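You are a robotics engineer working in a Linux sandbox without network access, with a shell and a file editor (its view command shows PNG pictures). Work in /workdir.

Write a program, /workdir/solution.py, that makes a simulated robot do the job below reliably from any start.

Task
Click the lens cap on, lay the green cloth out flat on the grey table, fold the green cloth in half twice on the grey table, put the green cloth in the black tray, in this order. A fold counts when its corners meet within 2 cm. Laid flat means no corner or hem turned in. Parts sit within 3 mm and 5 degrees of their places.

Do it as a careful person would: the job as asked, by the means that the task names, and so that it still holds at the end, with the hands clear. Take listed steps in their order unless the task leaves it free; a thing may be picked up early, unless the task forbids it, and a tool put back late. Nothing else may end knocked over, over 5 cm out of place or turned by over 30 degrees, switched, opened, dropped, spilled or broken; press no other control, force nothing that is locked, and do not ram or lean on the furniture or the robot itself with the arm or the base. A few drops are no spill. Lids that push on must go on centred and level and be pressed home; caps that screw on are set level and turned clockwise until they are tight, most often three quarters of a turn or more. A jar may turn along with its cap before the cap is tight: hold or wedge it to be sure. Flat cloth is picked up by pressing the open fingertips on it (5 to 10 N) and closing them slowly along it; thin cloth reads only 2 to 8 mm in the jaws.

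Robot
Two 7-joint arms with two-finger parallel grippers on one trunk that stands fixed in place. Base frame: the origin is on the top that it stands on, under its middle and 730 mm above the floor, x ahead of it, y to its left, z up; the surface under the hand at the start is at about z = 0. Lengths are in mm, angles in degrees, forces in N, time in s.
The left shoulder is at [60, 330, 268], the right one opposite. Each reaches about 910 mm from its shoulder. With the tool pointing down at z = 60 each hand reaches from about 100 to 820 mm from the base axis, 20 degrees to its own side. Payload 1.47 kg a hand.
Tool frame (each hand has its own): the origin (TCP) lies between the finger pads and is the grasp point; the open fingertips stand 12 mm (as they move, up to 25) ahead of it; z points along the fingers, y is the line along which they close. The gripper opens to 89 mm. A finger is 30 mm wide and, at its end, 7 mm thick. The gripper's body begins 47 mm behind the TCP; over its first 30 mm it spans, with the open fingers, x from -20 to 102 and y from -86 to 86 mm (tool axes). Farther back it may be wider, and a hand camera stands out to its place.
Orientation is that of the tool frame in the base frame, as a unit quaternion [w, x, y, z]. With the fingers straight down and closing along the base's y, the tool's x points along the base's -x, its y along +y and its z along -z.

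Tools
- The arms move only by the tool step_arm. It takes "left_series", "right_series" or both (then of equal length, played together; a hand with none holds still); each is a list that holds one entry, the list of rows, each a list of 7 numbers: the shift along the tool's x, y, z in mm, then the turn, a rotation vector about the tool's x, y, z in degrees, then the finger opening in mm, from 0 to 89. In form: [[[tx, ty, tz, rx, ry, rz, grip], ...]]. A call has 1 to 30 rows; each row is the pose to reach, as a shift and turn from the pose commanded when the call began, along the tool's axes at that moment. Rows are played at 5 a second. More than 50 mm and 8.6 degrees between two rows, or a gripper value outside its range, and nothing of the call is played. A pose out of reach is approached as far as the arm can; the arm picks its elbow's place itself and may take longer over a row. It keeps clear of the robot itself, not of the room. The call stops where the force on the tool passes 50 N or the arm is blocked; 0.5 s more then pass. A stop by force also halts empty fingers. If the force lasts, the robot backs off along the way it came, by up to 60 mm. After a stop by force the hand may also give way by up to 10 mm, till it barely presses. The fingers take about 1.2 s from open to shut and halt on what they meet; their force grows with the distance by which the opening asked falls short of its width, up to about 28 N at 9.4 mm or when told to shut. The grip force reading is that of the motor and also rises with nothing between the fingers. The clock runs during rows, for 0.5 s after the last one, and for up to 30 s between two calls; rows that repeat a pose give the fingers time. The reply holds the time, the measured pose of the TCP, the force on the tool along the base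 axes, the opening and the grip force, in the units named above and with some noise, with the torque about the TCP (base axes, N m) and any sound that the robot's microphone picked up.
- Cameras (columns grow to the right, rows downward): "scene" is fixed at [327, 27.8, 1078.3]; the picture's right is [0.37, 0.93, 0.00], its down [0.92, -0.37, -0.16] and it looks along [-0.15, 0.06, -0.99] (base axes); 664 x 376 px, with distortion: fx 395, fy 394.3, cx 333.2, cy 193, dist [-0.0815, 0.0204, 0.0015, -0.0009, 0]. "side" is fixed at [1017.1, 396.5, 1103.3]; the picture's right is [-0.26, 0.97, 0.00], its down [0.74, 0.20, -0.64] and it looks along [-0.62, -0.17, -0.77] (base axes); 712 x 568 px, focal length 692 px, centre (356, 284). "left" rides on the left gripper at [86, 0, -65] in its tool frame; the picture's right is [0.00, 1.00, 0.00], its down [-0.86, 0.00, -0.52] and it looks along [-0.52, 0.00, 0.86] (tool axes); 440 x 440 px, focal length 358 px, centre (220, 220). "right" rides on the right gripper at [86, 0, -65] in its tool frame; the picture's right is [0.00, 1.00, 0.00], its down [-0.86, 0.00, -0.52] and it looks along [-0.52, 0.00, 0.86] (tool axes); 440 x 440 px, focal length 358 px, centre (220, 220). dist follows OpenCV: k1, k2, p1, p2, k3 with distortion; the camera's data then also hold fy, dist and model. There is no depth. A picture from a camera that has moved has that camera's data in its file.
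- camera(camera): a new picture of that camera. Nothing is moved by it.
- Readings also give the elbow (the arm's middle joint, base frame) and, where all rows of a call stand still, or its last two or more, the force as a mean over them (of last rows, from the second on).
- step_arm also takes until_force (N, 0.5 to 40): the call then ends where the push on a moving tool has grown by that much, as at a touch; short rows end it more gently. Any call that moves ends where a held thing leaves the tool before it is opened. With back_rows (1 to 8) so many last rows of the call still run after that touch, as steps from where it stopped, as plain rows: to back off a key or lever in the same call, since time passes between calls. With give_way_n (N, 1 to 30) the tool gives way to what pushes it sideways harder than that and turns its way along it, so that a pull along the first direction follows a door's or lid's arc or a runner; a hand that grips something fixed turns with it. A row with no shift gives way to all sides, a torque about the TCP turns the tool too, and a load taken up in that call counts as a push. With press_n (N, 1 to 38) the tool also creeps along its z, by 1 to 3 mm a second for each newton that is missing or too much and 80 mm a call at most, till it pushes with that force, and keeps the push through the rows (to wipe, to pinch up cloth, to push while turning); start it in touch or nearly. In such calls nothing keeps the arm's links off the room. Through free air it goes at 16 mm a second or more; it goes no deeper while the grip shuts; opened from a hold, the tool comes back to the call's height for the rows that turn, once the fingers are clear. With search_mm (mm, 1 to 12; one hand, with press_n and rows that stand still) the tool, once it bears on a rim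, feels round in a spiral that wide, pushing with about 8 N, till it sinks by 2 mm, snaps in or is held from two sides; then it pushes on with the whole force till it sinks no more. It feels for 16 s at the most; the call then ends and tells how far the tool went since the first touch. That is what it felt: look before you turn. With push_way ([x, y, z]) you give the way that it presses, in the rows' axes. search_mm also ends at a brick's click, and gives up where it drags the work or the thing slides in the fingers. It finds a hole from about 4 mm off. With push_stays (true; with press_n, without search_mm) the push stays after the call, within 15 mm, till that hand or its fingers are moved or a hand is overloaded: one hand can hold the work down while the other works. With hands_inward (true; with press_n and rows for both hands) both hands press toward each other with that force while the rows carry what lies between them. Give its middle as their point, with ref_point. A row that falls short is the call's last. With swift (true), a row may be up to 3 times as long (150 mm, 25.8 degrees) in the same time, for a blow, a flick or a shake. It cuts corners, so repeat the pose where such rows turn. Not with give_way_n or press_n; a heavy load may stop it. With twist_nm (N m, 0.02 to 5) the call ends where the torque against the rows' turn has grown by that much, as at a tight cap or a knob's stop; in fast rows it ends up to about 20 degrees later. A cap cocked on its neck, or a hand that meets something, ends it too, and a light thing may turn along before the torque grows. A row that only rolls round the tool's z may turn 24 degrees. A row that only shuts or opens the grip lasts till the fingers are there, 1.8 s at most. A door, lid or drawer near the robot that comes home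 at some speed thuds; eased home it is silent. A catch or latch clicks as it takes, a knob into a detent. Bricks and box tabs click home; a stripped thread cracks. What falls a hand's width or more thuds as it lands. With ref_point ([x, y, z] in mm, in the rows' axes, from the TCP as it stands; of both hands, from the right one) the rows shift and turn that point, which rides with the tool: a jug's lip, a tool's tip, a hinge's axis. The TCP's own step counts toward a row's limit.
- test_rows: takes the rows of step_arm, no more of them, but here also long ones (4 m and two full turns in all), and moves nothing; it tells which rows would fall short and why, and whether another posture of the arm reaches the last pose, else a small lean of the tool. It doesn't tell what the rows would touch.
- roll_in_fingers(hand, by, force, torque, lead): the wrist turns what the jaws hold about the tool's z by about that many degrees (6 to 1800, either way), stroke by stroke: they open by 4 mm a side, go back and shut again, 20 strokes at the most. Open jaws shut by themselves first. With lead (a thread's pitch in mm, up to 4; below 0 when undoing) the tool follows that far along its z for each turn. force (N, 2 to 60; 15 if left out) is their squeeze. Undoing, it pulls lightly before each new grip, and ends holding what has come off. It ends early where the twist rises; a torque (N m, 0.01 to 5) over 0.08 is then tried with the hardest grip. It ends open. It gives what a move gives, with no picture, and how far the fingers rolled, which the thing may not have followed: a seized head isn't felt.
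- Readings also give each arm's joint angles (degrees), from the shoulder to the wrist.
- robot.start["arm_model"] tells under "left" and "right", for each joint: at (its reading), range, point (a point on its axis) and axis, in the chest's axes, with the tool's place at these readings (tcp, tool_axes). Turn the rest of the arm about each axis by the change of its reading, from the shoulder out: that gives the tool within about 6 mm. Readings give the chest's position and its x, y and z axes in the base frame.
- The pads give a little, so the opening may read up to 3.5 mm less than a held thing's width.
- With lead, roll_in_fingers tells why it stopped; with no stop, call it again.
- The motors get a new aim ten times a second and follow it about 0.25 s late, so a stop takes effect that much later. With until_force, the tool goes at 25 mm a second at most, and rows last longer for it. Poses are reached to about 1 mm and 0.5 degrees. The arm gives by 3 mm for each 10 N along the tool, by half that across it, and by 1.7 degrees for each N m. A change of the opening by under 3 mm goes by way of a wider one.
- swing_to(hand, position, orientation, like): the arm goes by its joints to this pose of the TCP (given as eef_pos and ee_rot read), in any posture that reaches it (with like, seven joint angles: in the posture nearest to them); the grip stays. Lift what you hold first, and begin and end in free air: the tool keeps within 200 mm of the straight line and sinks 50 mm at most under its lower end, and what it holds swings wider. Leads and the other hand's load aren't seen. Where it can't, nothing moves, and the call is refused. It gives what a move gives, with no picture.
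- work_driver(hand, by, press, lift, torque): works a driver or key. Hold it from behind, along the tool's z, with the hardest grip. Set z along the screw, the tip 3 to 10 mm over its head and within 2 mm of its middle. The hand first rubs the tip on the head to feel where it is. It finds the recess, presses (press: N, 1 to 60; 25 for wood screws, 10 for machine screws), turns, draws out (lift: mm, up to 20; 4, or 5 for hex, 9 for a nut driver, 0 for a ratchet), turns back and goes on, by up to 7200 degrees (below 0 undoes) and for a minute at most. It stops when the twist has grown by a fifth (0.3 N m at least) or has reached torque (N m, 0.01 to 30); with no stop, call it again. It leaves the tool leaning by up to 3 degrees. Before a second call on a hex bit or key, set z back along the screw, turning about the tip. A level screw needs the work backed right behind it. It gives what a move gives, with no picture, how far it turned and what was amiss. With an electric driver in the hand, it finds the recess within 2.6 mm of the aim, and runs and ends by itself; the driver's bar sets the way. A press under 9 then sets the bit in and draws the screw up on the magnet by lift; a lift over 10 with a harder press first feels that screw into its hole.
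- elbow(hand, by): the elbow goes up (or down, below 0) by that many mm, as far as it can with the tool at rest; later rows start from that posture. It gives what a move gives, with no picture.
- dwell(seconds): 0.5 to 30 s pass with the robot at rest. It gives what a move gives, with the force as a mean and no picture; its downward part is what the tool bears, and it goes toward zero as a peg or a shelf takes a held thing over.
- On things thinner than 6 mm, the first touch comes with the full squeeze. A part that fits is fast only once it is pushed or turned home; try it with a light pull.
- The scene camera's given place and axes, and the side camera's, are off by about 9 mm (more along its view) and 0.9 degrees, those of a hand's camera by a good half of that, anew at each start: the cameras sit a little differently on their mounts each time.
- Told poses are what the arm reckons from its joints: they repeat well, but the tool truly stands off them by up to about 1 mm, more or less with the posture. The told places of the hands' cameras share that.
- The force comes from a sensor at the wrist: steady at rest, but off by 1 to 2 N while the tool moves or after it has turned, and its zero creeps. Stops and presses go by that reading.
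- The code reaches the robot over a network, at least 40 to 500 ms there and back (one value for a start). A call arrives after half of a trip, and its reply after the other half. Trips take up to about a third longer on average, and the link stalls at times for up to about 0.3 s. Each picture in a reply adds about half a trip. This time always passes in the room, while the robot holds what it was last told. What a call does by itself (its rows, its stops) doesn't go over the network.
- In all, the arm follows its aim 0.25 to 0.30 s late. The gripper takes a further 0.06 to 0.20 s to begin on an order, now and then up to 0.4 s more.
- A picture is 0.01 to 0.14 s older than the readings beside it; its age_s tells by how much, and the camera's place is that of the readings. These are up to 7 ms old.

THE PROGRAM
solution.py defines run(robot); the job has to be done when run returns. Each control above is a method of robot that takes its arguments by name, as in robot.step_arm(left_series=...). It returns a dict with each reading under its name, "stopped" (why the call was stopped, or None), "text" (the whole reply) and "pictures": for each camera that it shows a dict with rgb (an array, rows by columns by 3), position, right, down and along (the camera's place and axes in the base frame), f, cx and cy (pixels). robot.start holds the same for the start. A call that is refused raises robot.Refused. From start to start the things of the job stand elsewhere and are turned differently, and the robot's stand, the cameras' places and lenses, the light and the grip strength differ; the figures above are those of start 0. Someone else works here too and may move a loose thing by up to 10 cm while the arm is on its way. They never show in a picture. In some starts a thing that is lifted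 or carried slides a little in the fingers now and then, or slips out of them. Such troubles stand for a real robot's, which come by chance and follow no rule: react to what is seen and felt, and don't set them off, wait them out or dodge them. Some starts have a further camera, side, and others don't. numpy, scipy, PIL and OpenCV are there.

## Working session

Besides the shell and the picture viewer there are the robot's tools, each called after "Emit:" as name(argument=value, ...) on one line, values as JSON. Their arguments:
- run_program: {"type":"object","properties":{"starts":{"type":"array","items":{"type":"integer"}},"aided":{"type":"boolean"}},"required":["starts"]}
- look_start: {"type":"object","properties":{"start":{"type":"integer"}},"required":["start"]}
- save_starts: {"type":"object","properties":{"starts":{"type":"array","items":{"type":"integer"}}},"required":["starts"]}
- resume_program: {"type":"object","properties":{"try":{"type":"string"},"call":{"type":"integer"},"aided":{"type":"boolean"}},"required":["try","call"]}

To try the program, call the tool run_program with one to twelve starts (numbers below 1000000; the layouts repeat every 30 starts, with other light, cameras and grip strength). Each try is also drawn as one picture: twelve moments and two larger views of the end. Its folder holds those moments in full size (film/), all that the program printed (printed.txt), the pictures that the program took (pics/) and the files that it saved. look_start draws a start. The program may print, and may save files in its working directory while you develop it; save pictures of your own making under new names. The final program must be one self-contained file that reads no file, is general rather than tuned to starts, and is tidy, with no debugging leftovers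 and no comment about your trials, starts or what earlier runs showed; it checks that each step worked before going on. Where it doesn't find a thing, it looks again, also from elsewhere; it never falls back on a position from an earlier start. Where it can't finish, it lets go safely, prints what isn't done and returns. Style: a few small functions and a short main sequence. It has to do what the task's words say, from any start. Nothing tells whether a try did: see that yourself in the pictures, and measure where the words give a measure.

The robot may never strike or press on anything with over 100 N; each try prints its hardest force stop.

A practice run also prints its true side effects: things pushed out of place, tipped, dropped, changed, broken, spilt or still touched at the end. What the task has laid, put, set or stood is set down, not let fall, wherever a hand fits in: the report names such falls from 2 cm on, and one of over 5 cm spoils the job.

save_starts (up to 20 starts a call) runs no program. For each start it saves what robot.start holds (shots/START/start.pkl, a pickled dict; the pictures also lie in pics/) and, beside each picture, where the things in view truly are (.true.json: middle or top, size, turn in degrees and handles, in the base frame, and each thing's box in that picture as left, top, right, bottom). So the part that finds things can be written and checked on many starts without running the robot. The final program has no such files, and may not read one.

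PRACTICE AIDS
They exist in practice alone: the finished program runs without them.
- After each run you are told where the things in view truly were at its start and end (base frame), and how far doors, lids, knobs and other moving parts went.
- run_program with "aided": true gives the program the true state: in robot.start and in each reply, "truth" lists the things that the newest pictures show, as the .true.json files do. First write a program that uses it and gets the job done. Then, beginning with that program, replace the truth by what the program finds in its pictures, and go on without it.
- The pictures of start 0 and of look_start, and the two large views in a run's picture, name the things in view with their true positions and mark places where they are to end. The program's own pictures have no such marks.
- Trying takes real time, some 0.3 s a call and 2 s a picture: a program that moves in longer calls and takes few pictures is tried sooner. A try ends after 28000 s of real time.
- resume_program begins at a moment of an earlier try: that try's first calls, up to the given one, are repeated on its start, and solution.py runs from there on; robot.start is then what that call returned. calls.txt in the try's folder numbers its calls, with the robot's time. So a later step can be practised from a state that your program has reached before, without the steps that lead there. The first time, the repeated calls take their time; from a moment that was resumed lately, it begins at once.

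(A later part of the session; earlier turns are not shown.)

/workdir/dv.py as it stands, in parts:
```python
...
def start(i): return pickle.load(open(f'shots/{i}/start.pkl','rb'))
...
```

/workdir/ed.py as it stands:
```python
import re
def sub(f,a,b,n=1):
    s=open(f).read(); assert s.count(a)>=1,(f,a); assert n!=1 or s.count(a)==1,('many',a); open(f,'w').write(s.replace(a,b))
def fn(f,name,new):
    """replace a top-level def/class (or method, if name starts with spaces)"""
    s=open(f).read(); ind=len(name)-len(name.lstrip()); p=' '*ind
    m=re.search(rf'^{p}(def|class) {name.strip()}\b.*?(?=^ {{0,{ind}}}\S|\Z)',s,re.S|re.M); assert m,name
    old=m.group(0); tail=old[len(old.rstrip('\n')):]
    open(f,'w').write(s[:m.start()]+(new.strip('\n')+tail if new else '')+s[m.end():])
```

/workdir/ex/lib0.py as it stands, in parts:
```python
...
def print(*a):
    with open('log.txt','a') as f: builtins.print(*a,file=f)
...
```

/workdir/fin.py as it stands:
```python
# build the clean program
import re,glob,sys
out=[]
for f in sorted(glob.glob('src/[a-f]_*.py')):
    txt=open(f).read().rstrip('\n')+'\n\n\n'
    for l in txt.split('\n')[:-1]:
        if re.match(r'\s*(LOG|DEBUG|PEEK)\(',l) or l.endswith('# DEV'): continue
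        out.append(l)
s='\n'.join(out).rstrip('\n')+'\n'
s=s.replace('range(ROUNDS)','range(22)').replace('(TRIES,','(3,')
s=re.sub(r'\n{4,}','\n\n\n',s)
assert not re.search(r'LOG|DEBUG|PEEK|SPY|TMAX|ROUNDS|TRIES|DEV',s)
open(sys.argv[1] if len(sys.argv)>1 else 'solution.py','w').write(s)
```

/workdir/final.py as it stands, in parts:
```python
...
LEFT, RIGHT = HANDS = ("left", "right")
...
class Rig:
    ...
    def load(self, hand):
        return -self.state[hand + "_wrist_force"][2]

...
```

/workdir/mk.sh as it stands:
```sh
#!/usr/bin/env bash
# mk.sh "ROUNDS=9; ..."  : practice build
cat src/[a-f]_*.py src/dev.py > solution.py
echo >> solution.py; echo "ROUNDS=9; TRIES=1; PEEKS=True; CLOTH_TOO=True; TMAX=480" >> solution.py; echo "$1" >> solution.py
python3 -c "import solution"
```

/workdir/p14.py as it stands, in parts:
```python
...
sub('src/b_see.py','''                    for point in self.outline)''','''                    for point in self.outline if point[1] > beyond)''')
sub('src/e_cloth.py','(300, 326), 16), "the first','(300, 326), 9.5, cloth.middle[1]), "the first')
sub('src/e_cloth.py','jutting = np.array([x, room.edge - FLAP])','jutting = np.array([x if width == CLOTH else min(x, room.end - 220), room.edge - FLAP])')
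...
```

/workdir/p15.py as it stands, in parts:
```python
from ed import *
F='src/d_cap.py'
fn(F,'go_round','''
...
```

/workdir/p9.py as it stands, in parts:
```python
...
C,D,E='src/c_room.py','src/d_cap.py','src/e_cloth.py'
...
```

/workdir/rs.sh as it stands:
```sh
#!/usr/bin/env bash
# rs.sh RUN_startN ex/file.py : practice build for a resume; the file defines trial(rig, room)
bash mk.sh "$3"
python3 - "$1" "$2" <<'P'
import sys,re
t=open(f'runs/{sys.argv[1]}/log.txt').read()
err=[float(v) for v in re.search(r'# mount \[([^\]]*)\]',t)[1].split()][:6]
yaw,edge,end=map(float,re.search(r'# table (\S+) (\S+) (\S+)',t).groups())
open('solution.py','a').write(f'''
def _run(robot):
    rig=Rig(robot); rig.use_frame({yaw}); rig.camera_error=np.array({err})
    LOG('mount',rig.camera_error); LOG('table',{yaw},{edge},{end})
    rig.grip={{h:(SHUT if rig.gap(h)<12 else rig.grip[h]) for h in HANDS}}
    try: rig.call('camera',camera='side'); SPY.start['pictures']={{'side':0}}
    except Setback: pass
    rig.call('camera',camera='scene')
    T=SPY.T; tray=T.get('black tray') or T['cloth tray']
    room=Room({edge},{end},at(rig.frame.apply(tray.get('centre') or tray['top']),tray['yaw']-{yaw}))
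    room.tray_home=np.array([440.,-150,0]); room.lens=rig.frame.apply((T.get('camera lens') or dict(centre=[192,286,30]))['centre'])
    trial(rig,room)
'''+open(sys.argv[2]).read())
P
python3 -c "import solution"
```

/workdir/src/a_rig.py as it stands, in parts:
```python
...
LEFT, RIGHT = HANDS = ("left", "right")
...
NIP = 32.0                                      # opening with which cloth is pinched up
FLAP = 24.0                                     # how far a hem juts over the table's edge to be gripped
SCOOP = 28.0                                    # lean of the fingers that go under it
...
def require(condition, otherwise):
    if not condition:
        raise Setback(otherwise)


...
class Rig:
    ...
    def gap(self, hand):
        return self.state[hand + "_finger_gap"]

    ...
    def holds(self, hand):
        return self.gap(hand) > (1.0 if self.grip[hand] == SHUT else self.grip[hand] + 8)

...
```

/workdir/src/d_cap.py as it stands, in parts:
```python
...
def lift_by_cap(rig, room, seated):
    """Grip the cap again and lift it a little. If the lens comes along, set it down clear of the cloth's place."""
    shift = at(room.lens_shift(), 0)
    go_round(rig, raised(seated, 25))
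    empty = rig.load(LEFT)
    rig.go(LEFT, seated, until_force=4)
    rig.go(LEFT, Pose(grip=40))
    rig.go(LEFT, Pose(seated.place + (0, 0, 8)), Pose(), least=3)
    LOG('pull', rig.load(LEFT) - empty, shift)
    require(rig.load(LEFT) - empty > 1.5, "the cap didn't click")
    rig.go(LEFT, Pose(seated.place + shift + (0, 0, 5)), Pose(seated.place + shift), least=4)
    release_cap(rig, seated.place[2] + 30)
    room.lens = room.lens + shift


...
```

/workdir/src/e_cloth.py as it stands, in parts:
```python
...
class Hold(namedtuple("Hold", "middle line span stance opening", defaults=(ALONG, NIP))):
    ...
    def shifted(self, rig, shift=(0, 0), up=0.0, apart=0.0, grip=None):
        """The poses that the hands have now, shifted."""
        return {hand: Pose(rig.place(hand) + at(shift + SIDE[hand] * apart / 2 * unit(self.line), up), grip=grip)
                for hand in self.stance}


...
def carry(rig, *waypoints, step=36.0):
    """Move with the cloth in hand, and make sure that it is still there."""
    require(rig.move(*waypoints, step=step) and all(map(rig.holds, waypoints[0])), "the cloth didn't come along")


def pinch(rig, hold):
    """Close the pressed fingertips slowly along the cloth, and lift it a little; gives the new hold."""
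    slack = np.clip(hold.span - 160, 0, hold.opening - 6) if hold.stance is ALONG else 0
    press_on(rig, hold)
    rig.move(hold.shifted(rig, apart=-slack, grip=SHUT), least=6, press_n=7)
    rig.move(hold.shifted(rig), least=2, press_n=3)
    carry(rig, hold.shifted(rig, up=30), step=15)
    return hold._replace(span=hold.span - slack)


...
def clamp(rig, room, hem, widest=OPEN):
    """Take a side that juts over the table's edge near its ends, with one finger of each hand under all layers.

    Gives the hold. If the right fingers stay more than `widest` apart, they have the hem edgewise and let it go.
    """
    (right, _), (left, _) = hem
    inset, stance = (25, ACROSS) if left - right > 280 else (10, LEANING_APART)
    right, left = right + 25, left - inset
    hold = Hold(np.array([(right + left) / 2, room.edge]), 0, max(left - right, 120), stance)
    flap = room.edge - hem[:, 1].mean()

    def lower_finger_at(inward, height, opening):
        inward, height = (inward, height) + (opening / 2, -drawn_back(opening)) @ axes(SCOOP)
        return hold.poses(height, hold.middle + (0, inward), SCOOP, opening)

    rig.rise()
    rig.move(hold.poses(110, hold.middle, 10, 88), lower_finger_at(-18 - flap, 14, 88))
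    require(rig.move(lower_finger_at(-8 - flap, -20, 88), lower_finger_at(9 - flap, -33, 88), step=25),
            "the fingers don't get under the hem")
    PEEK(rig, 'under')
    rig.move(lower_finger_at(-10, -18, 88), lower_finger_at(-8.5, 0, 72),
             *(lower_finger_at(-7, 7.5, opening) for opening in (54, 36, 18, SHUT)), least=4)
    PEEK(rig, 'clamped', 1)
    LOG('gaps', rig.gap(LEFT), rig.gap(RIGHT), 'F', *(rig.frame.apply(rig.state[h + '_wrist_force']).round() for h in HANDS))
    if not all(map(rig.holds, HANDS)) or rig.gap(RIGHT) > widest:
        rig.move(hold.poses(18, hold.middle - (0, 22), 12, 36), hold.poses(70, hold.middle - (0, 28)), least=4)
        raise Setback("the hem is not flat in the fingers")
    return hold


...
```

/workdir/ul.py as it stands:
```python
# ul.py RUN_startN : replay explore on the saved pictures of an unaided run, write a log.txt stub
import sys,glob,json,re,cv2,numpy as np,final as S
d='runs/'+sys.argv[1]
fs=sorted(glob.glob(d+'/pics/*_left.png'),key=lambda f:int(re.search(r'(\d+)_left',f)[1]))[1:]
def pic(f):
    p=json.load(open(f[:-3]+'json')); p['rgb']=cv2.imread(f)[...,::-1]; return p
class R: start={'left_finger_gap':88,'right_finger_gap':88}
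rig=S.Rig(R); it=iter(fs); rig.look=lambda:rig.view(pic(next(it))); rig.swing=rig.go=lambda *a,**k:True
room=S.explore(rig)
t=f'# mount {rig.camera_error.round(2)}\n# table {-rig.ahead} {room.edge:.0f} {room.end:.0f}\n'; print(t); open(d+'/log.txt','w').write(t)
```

View /workdir/v/a.png

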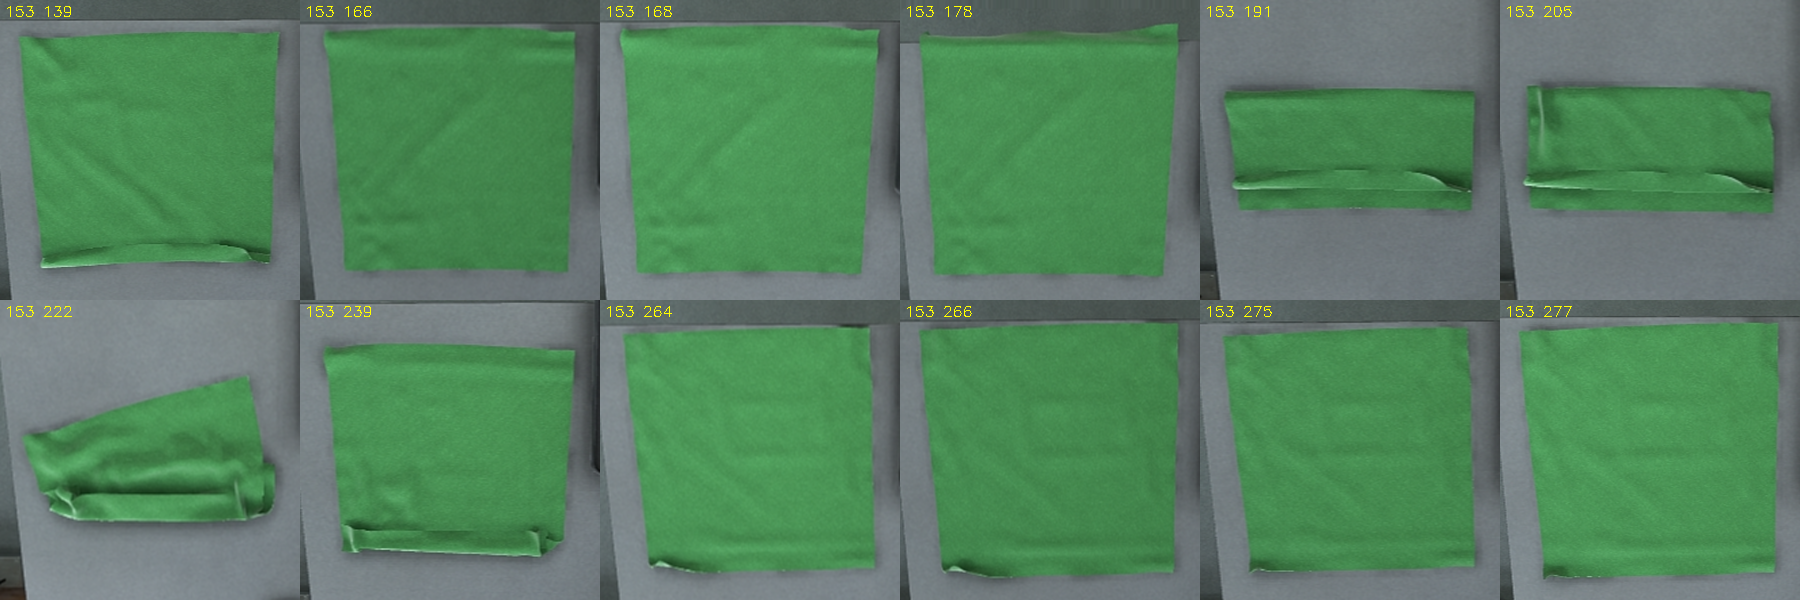

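```bash
cd /workdir && python3 - <<'EOF'
import glob,re,collections,numpy as np
H=collections.Counter(); E=collections.Counter()
for f in sorted(glob.glob('runs/0[2-4]*_start*/log.txt')):
    for l in open(f):
        if l.startswith('# gaps'):
            for g in l.split()[2:4]: H[float(g)]+=1
        m=re.search(r'gap (\S+) (\S+) q',l)
        if m and float(m[1])<1.5: E[(float(m[1]),float(m[2])>24)]+=1
print('clamped',sorted(H.items())[:14]); print('all',sorted(E.items()))
EOF
grep -n -B2 "Trying again: the cloth didn\|Setback: the cloth didn" runs/0{3,4}*_*/log.txt | grep ">>" | cut -c1-220 | head -20; sed -n 145,156p runs/053_start153/calls.txt;  sed -n 106,121p runs/053_start151/calls.txt
```

```text
runs/040_start70/log.txt-154-105  >> stopped in row 3 (right hand): the held thing left the tool; the commanded pose is now the measured one
runs/044_start121/log.txt-202-136  >> stopped in row 3 (right hand): the held thing left the tool; the commanded pose is now the measured one
runs/044_start86/log.txt-120-94  >> stopped in row 2 (right hand): the held thing left the tool; the commanded pose is now the measured one
runs/044_start93/log.txt-135-95  >> stopped in row 3 (right hand): the held thing left the tool; the commanded pose is now the measured one
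145 271.8 s swing_to
146 273.4 s step_arm
147 273.4 s camera
148 277.9 s step_arm
149 279.3 s step_arm
150 285.4 s step_arm
151 291.7 s step_arm
152 293.1 s step_arm
153 294.4 s step_arm
154 295.3 s step_arm
155 298.0 s swing_to
156 300.3 s swing_to
106 173.0 s camera
107 177.0 s step_arm
108 178.4 s step_arm
109 180.1 s step_arm
110 181.3 s step_arm
111 183.7 s step_arm
112 184.7 s step_arm
113 185.7 s step_arm
114 189.1 s step_arm
115 190.4 s step_arm
116 196.0 s step_arm
117 197.4 s step_arm
118 198.6 s step_arm
119 201.9 s swing_to
120 203.8 s swing_to
121 205.6 s step_armTraceback (most recent call last):
  File "<stdin>", line 6, in <module>
ValueError: could not convert string to float: '[3.6,'
```

```bash
cd /workdir && python3 - <<'EOF'
import glob,re,collections,numpy as np
H=collections.Counter(); E=collections.Counter()
for f in sorted(glob.glob('runs/0[2-4]*_start*/log.txt')):
    for l in open(f):
        if l.startswith('# gaps'):
            for g in re.findall(r'\d+\.\d',l)[:2]: H[float(g)]+=1
        m=re.search(r'gap (\S+) (\S+) q',l)
        if m and float(m[1])<1.5: E[(float(m[1]),float(m[2])>24)]+=1
print('clamped',sorted(H.items())[:14]); print('all',sorted(E.items()))
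EOF
python3 ul.py 053_start153; cat > ex/h3.py <<'EOF'
def trial(rig,room):
    LOG(SPY.start['text'])
EOF
bash rs.sh 053_start153 ex/h3.py "PEEKS=()"
```

```text
clamped [(0.0, 7), (1.4, 2), (1.5, 7), (1.6, 17), (1.7, 16), (1.8, 2), (1.9, 108), (2.0, 158), (2.1, 48), (2.2, 6), (2.3, 35), (2.4, 74), (2.5, 26), (2.6, 8)]
all [((0.0, False), 960), ((0.3, True), 2), ((0.4, False), 3), ((0.4, True), 1), ((0.5, True), 3), ((0.6, False), 1), ((0.7, False), 2), ((0.7, True), 11), ((0.8, False), 5), ((0.8, True), 10), ((0.9, True), 1), ((1.1, True), 8), ((1.2, False), 3), ((1.2, True), 5), ((1.3, False), 1), ((1.3, True), 2), ((1.4, False), 3), ((1.4, True), 12)]
# mount [-2.09  0.86 -3.59 -0.   -0.4   0.09]
# table 45.0 -328 656
```

Emit:
resume_program(try="053_start153", call=151, aided=true)

```text
start 153: the program ran to its end; ended at 292 s after 2 calls; force stops 0; side effects: cloth tray was pushed out of place; lens cloth is still touched; picture: runs/054_start153/film.png
truly, at the start (base frame, mm): camera lens middle [186.0, 83.0, 30.0], turned -47.0 degrees; lens cap middle [314.0, 503.0, 8.0], turned -145.0 degrees; green cloth middle [449.0, 235.0, 25.0], its own corners [[372.0, 208.0, 5.0], [446.0, 255.0, 5.0], [590.0, 257.0, 29.0], [398.0, 262.0, 5.0]], 22% lying open; cloth tray top [438.0, 199.0, 4.0], turned 44.0 degrees; black tray middle [438.0, 199.0, 15.0], turned 44.0 degrees
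truly, at the end (base frame, mm): camera lens middle [186.0, 84.0, 30.0], turned -47.0 degrees; lens cap middle [186.0, 84.0, 60.0], turned 117.0 degrees; green cloth middle [407.0, 247.0, 3.0], its own corners [[462.0, 413.0, 2.0], [239.0, 192.0, 1.0], [258.0, 180.0, 31.0], [479.0, 388.0, 24.0]], 51% lying open; cloth tray top [254.0, -78.0, 4.0], turned 45.0 degrees; black tray middle [254.0, -78.0, 15.0], turned 45.0 degrees
```

```bash
cd /workdir && cut -c1-250 runs/054_start153/log.txt; python3 fin.py && cmp solution.py runs/053_start155/solution.py && echo same
```

```text
# mount [-2.09  0.86 -3.59 -0.   -0.4   0.09]
# table 45.0 -328.0 656.0
1 cam side
2 cam scene
# t: 291.7
left_eef_pos: [455.9, 380.2, 40.6]
left_ee_rot: [0.013, 0.909, 0.389, 0.149]
left_wrist_force: [0.3, 0.3, -0.3]
left_ft_torque: [-0.04, 0.06, -0.02]
left_finger_gap: 0.7
left_finger_force: 23.9
left_joint angles: [10.7, 4.7, -20.7, 156.7, -22.6, 2.0, 59.0]
left_elbow: [135.1, 334.8, 556.1]
right_eef_pos: [270.6, 193.4, 38.6]
right_ee_rot: [0.066, 0.921, 0.382, 0.027]
right_wrist_force: [0.2, -0.1, 0.7]
right_ft_torque: [0.06, 0.07, 0.01]
right_finger_gap: 2.0
right_finger_force: 27.9
right_joint angles: [56.1, 35.8, 16.6, 100.5, -22.2, 50.6, 40.0]
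right_elbow: [166.0, -145.1, 476.1]
left joints allow a turn about the tool's z of: [250.0, -180.0]
right joints allow a turn about the tool's z of: [170.0, -230.0]
chest position: [0.0, -0.1, 268.0]
chest axes: [[1.0, 0.0, 0.0], [0.0, 1.0, 0.0], [0.0, 0.0, 1.0]]
same
```

View /workdir/runs/054_start153/film.png

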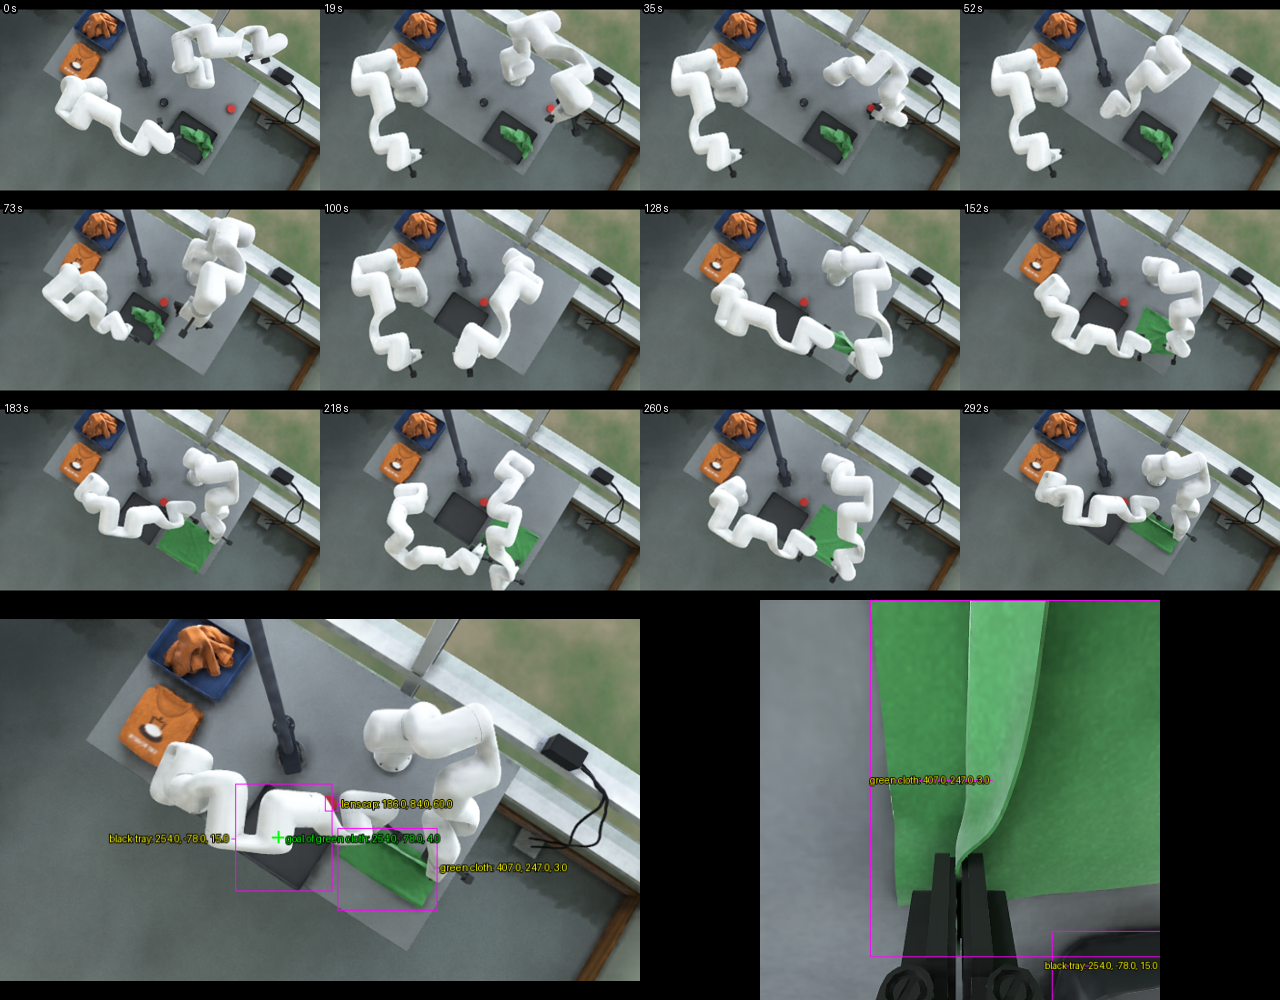

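```bash
cd /workdir && cp solution.py old/solution_053.py && cp -r src old/src12 && grep -h "^# capped" runs/*/log.txt | python3 -c "
import sys,re,collections
c=collections.Counter()
for l in sys.stdin:
    m=re.search(r\"'centre': \[[^,]*, [^,]*, ([^\]]*)\]\",l); t=re.search(r\"'tilt': ([\d.]+)\",l)
    if m: c[(m[1],t and t[1])]+=1
print(sorted(c.items()))"; sed -n 12,62p runs/049_start134/calls.txt | tr '\n' ';'; ls runs/049_start134/pics | grep left.png | head -24 | tr '\n' ' '; python3 - <<'EOF'
import glob,cv2,numpy as np
fs=sorted(glob.glob('/workdir/runs/049_start134/pics/*_left.png'))[6:21]
ims=[cv2.putText(cv2.resize(cv2.imread(f),(340,340)),f[-12:-9],(4,18),0,.6,(0,255,255),2) for f in fs]
cv2.imwrite('/workdir/v/a.png',np.vstack([np.hstack(ims[i:i+5]) for i in (0,5,10)]))
EOF
```

```text
[(('60.0', '0'), 123), (('61.0', '0'), 8), (('63.0', '23'), 1), (('64.0', '14'), 1), (('64.0', '15'), 1), (('64.0', '16'), 1), (('64.0', '17'), 1), (('64.0', '9'), 1)]
12 23.8 s swing_to;13 24.1 s camera;14 27.6 s step_arm;15 28.1 s camera;16 31.2 s swing_to;17 31.6 s camera;18 35.8 s step_arm;19 36.2 s camera;20 36.7 s test_rows;21 38.8 s step_arm;22 39.2 s test_rows;23 39.6 s camera;24 41.3 s step_arm;25 43.1 s step_arm;26 44.9 s step_arm;27 46.2 s step_arm;28 48.8 s step_arm;29 51.3 s step_arm;30 53.8 s swing_to;31 54.2 s camera;32 57.8 s step_arm;33 58.2 s camera;34 61.2 s swing_to;35 61.5 s camera;36 65.8 s step_arm;37 66.2 s camera;38 66.9 s test_rows;39 69.0 s step_arm;40 69.5 s test_rows;41 69.8 s camera;42 71.7 s step_arm;43 73.5 s step_arm;44 75.2 s step_arm;45 76.6 s step_arm;46 81.1 s step_arm;47 81.5 s camera;48 83.0 s step_arm;49 83.3 s camera;50 84.9 s step_arm;51 85.3 s camera;52 87.4 s step_arm;53 89.3 s step_arm;54 91.2 s step_arm;55 92.4 s step_arm;56 94.9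 s step_arm;57 96.8 s step_arm;58 98.8 s step_arm;59 100.7 s step_arm;60 101.8 s step_arm;61 102.9 s step_arm;62 105.0 s step_arm;000_left.png 004_left.png 006_left.png 009_left.png 011_left.png 014_left.png 016_left.png 019_left.png 022_left.png 024_left.png 029_left.png 040_left.png 042_left.png 045_left.png 047_left.png 052_left.png 060_left.png 062_left.png 064_left.png 079_left.png 083_left.png 093_left.png 094_left.png 113_left.png 
```

View /workdir/v/a.png

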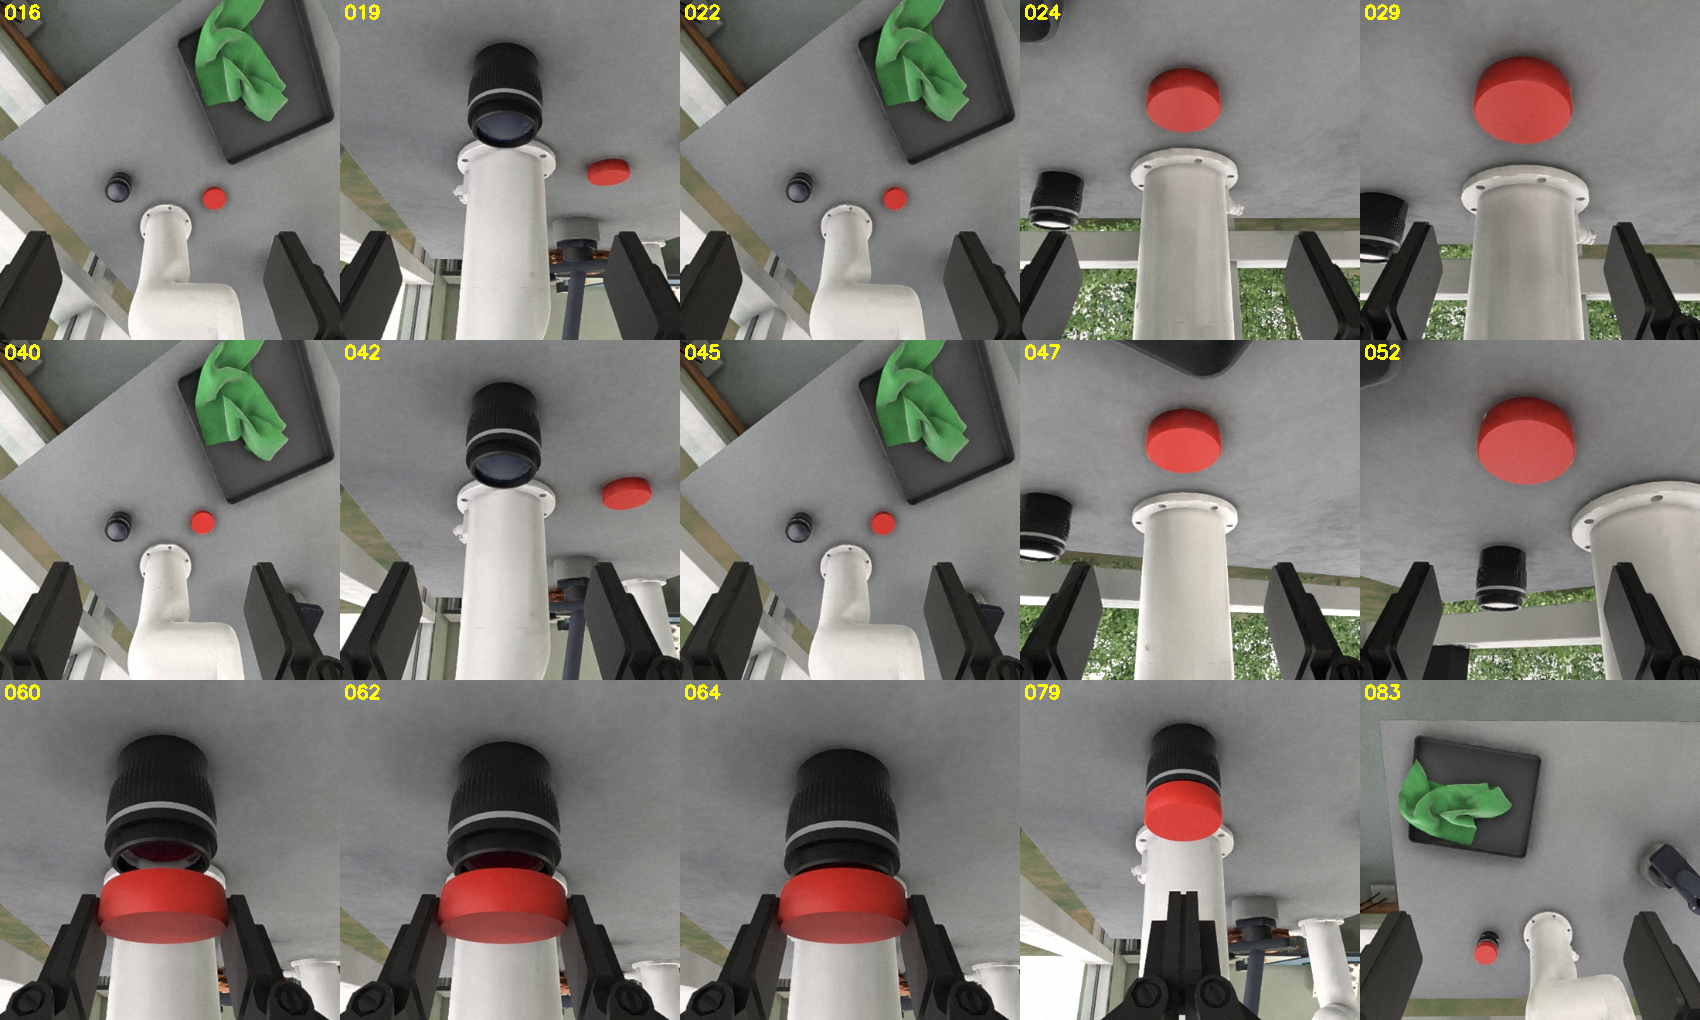

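```bash
cd /workdir && cat > p16.py <<'EOF'
from ed import *
sub('src/a_rig.py','return self.gap(hand) > (1.0 if','return self.gap(hand) > (0.5 if')
sub('src/a_rig.py','''FLAP = 24.0 ''','''FIRM = 1.0                                      # least opening that a new grip on it should leave
FLAP = 24.0 ''')
sub('src/e_cloth.py','''    carry(rig, hold.shifted(rig, up=30), step=15)
''','''    carry(rig, hold.shifted(rig, up=30), step=15)
    require(min(map(rig.gap, hold.stance)) > FIRM, "the pinch is too slight")
''')
sub('src/e_cloth.py','if not all(map(rig.holds, HANDS)) or rig.gap(RIGHT) > widest:','if min(map(rig.gap, HANDS)) <= FIRM or rig.gap(RIGHT) > widest:')
EOF
python3 p16.py && bash mk.sh "PEEKS=()
Room.lens_shift=lambda s: 40*unit(180 if s.lens[1]<60 else 90)
def _run(robot):
    rig=Rig(robot); room=explore(rig); persist(3,cap_lens,rig,room); LOG('end',is_capped(rig,room))"
```

```text
(no output)
```

Emit:
run_program(starts=[130,142,135], aided=true)

```text
start 130: the program ran to its end; ended at 104 s after 70 calls; force stops 0; side effects: none; picture: runs/055_start130/film.png
truly, at the start (base frame, mm): camera lens middle [209.0, 336.0, 30.0], turned 54.0 degrees; lens cap middle [269.0, 408.0, 8.0], turned 105.0 degrees; green cloth middle [447.0, 239.0, 24.0], its own corners [[378.0, 220.0, 5.0], [447.0, 257.0, 5.0], [589.0, 248.0, 5.0], [379.0, 260.0, 5.0]], 26% lying open; grey table top [-7.0, 35.0, 0.0], turned 45.0 degrees; cloth tray top [474.0, 219.0, 4.0], turned 40.0 degrees; black tray middle [474.0, 219.0, 15.0], turned 40.0 degrees
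truly, at the end (base frame, mm): camera lens middle [180.0, 364.0, 30.0], turned 54.0 degrees; lens cap middle [180.0, 364.0, 60.0], turned 101.0 degrees; green cloth middle [447.0, 239.0, 24.0], its own corners [[378.0, 220.0, 5.0], [447.0, 257.0, 5.0], [589.0, 248.0, 5.0], [379.0, 260.0, 5.0]], 26% lying open; grey table top [-7.0, 35.0, 0.0], turned 45.0 degrees; cloth tray top [474.0, 219.0, 4.0], turned 40.0 degrees; black tray middle [474.0, 219.0, 15.0], turned 40.0 degrees

start 142: the program ran to its end; ended at 117 s after 71 calls; force stops 0; side effects: none; picture: runs/055_start142/film.png
truly, at the start (base frame, mm): camera lens middle [215.0, 178.0, 30.0], turned 135.0 degrees; lens cap middle [258.0, 295.0, 8.0], turned 179.0 degrees; green cloth middle [442.0, 238.0, 25.0], its own corners [[377.0, 219.0, 5.0], [453.0, 250.0, 5.0], [590.0, 275.0, 10.0], [368.0, 253.0, 5.0]], 26% lying open; grey table top [-7.0, 35.0, 0.0], turned 45.0 degrees; cloth tray top [454.0, 224.0, 4.0], turned 45.0 degrees; black tray middle [454.0, 224.0, 15.0], turned 45.0 degrees
truly, at the end (base frame, mm): camera lens middle [186.0, 151.0, 30.0], turned 134.0 degrees; lens cap middle [186.0, 151.0, 60.0], turned 127.0 degrees; green cloth middle [442.0, 238.0, 25.0], its own corners [[377.0, 219.0, 5.0], [453.0, 250.0, 5.0], [590.0, 275.0, 10.0], [368.0, 253.0, 5.0]], 26% lying open; grey table top [-7.0, 35.0, 0.0], turned 45.0 degrees; cloth tray top [454.0, 224.0, 4.0], turned 45.0 degrees; black tray middle [454.0, 224.0, 15.0], turned 45.0 degrees

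start 135: the program ran to its end; ended at 111 s after 75 calls; force stops 0; side effects: none; picture: runs/055_start135/film.png
truly, at the start (base frame, mm): camera lens middle [49.0, 194.0, 30.0], turned -86.0 degrees; lens cap middle [240.0, 444.0, 8.0], turned 15.0 degrees; green cloth middle [452.0, 233.0, 29.0], its own corners [[370.0, 206.0, 5.0], [444.0, 262.0, 5.0], [595.0, 292.0, 1.0], [387.0, 235.0, 58.0]], 20% lying open; grey table top [-7.0, 35.0, 0.0], turned 45.0 degrees; cloth tray top [343.0, 182.0, 4.0], turned 51.0 degrees; black tray middle [343.0, 182.0, 15.0], turned 51.0 degrees
truly, at the end (base frame, mm): camera lens middle [21.0, 221.0, 30.0], turned -86.0 degrees; lens cap middle [21.0, 221.0, 60.0], turned -107.0 degrees; green cloth middle [452.0, 233.0, 29.0], its own corners [[370.0, 206.0, 5.0], [444.0, 262.0, 5.0], [595.0, 292.0, 1.0], [387.0, 235.0, 58.0]], 20% lying open; grey table top [-7.0, 35.0, 0.0], turned 45.0 degrees; cloth tray top [343.0, 182.0, 4.0], turned 51.0 degrees; black tray middle [343.0, 182.0, 15.0], turned 51.0 degrees
```

```bash
cd /workdir && for s in 130 142 135; do grep -n "pull\|Trying\|# end\|heard\|CRASH" runs/055_start$s/log.txt | cut -c1-160; done; grep -B6 -A5 "# pull" runs/055_start130/log.txt | cut -c1-140; python3 fin.py && python3 fin.py final.py && python3 -c "import solution" && awk 'length>120' solution.py; diff old/solution_053.py solution.py
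```

```text
35:# Trying again: the fingers met something
67:53  >> heard: snap
80:# pull 3.6 [2.4492936e-15 4.0000000e+01 0.0000000e+00]
88:# end True
35:# Trying again: the cap is not in the fingers
67:54  >> heard: snap
80:# pull 3.1 [-4.0000000e+01  4.8985872e-15  0.0000000e+00]
88:# end True
39:# Trying again: the cap is not in the fingers
71:58  >> heard: snap
84:# pull 2.0 [2.4492936e-15 4.0000000e+01 0.0000000e+00]
93:# end True
60 [92s t=87.3] left [386.6, 88.2, 116.1] F [0.1, -0.2, -0.3] T [0.04, 0.04, -0.01] gap 0.0 22.5 q [-5, -30, 3, 164, 2, 75, -1] E [194, 254,
61 [93s t=88.4] left [386.7, 88.2, 127.6] F [0.4, 0.1, -0.2] T [0.0, 0.06, 0.02] gap 0.0 23.0 q [-5, -32, 3, 162, 1, 78, -1] E [188, 260, 54
62 [94s t=90.4] left [387.6, 86.8, 105.4] F [0.2, -0.1, 0.2] T [0.0, 0.01, 0.01] gap 73.7 0.0 q [-5, -28, 3, 164, 2, 72, -1] E [203, 247, 55
63 [95s t=92.3] left [388.3, 87.5, 80.4] F [0.0, 0.4, -0.5] T [-0.03, 0.03, 0.02] gap 73.7 0.0 q [-6, -24, 3, 166, 1, 66, -1] E [221, 232, 5
64 [96s t=93.8] left [388.1, 86.9, 80.2] F [-0.3, 0.1, 0.3] T [-0.02, 0.01, 0.01] gap 54.3 27.6 q [-6, -24, 3, 166, 1, 66, -1] E [221, 232, 
65 [99s t=95.9] left [387.3, 87.2, 88.3] F [-0.1, -0.1, -3.4] T [0.02, -0.02, -0.01] gap 54.3 27.2 q [-5, -25, 3, 165, 2, 68, -1] E [214, 23
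# pull 3.6 [2.4492936e-15 4.0000000e+01 0.0000000e+00]
66 [101s t=98.3] left [388.1, 127.3, 80.1] F [-0.2, 0.5, -2.1] T [-0.01, -0.03, -0.01] gap 54.3 28.0 q [-10, -30, 0, 170, -4, 68, -5] E [193
67 [102s t=100.3] left [388.2, 127.4, 80.0] F [-0.2, -0.1, -0.5] T [0.04, 0.01, -0.01] gap 74.0 0.1 q [-10, -30, 0, 170, -4, 68, -5] E [193,
68 [103s t=101.3] left [388.0, 127.9, 109.5] F [0.1, 0.1, -0.5] T [0.04, 0.02, -0.01] gap 74.0 0.0 q [-10, -36, 0, 168, -4, 76, -5] E [169, 
69 [104s t=103.4] left [430.6, 104.4, 161.8] F [0.1, -0.4, 0.3] T [0.04, -0.01, -0.04] gap 74.0 0.0 q [-13, -24, -2, 151, -1, 86, 1] E [218,
70 cam left
26a27
> FIRM = 1.0                                      # least opening that a new grip on it should leave
142c143
<         return self.gap(hand) > (1.0 if self.grip[hand] == SHUT else self.grip[hand] + 8)
---
>         return self.gap(hand) > (0.5 if self.grip[hand] == SHUT else self.grip[hand] + 8)
825a827
>     require(min(map(rig.gap, hold.stance)) > FIRM, "the pinch is too slight")
859c861
<     if not all(map(rig.holds, HANDS)) or rig.gap(RIGHT) > widest:
---
>     if min(map(rig.gap, HANDS)) <= FIRM or rig.gap(RIGHT) > widest:
```

```bash
cd /workdir && python3 - <<'EOF'
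import glob,re,collections
c=collections.Counter()
for f in sorted(glob.glob('runs/*/log.txt')):
    snap=0
    for l in open(f):
        if 'heard' in l and 'snap' in l: snap+=1
        if l.startswith('# capped'):
            m=re.search(r"'centre': \[[^,]*, [^,]*, ([^\]]*)\]",l)
            if m: c[(m[1],snap)]+=1
print(sorted(c.items()))
EOF
```

```text
[(('60.0', 1), 126), (('61.0', 1), 8), (('63.0', 0), 1), (('64.0', 0), 5)]
```

```bash
cd /workdir && python3 - <<'EOF'
from ed import *
sub('src/d_cap.py','require(rig.load(LEFT) - empty > 1.5,','require(rig.clicks or rig.load(LEFT) - empty > 1.5,')
EOF
python3 fin.py && python3 fin.py final.py && python3 -c "import solution" && awk 'length>120' solution.py; grep -n -i "start [0-9]\|trial\|debug\|open(\|truth\|pickle" solution.py; python3 - <<'EOF'
import ast,re
s=open('/workdir/solution.py').read(); t=ast.parse(s)
names=[n.name for n in ast.walk(t) if isinstance(n,(ast.FunctionDef,ast.ClassDef))]+[x.id for n in t.body if isinstance(n,ast.Assign) for tg in n.targets for x in ast.walk(tg) if isinstance(x,ast.Name)]
print('unused:',[n for n in names if len(re.findall(r'\b'+n+r'\b',s))<2])
EOF
```

```text
unused: ['run']
```

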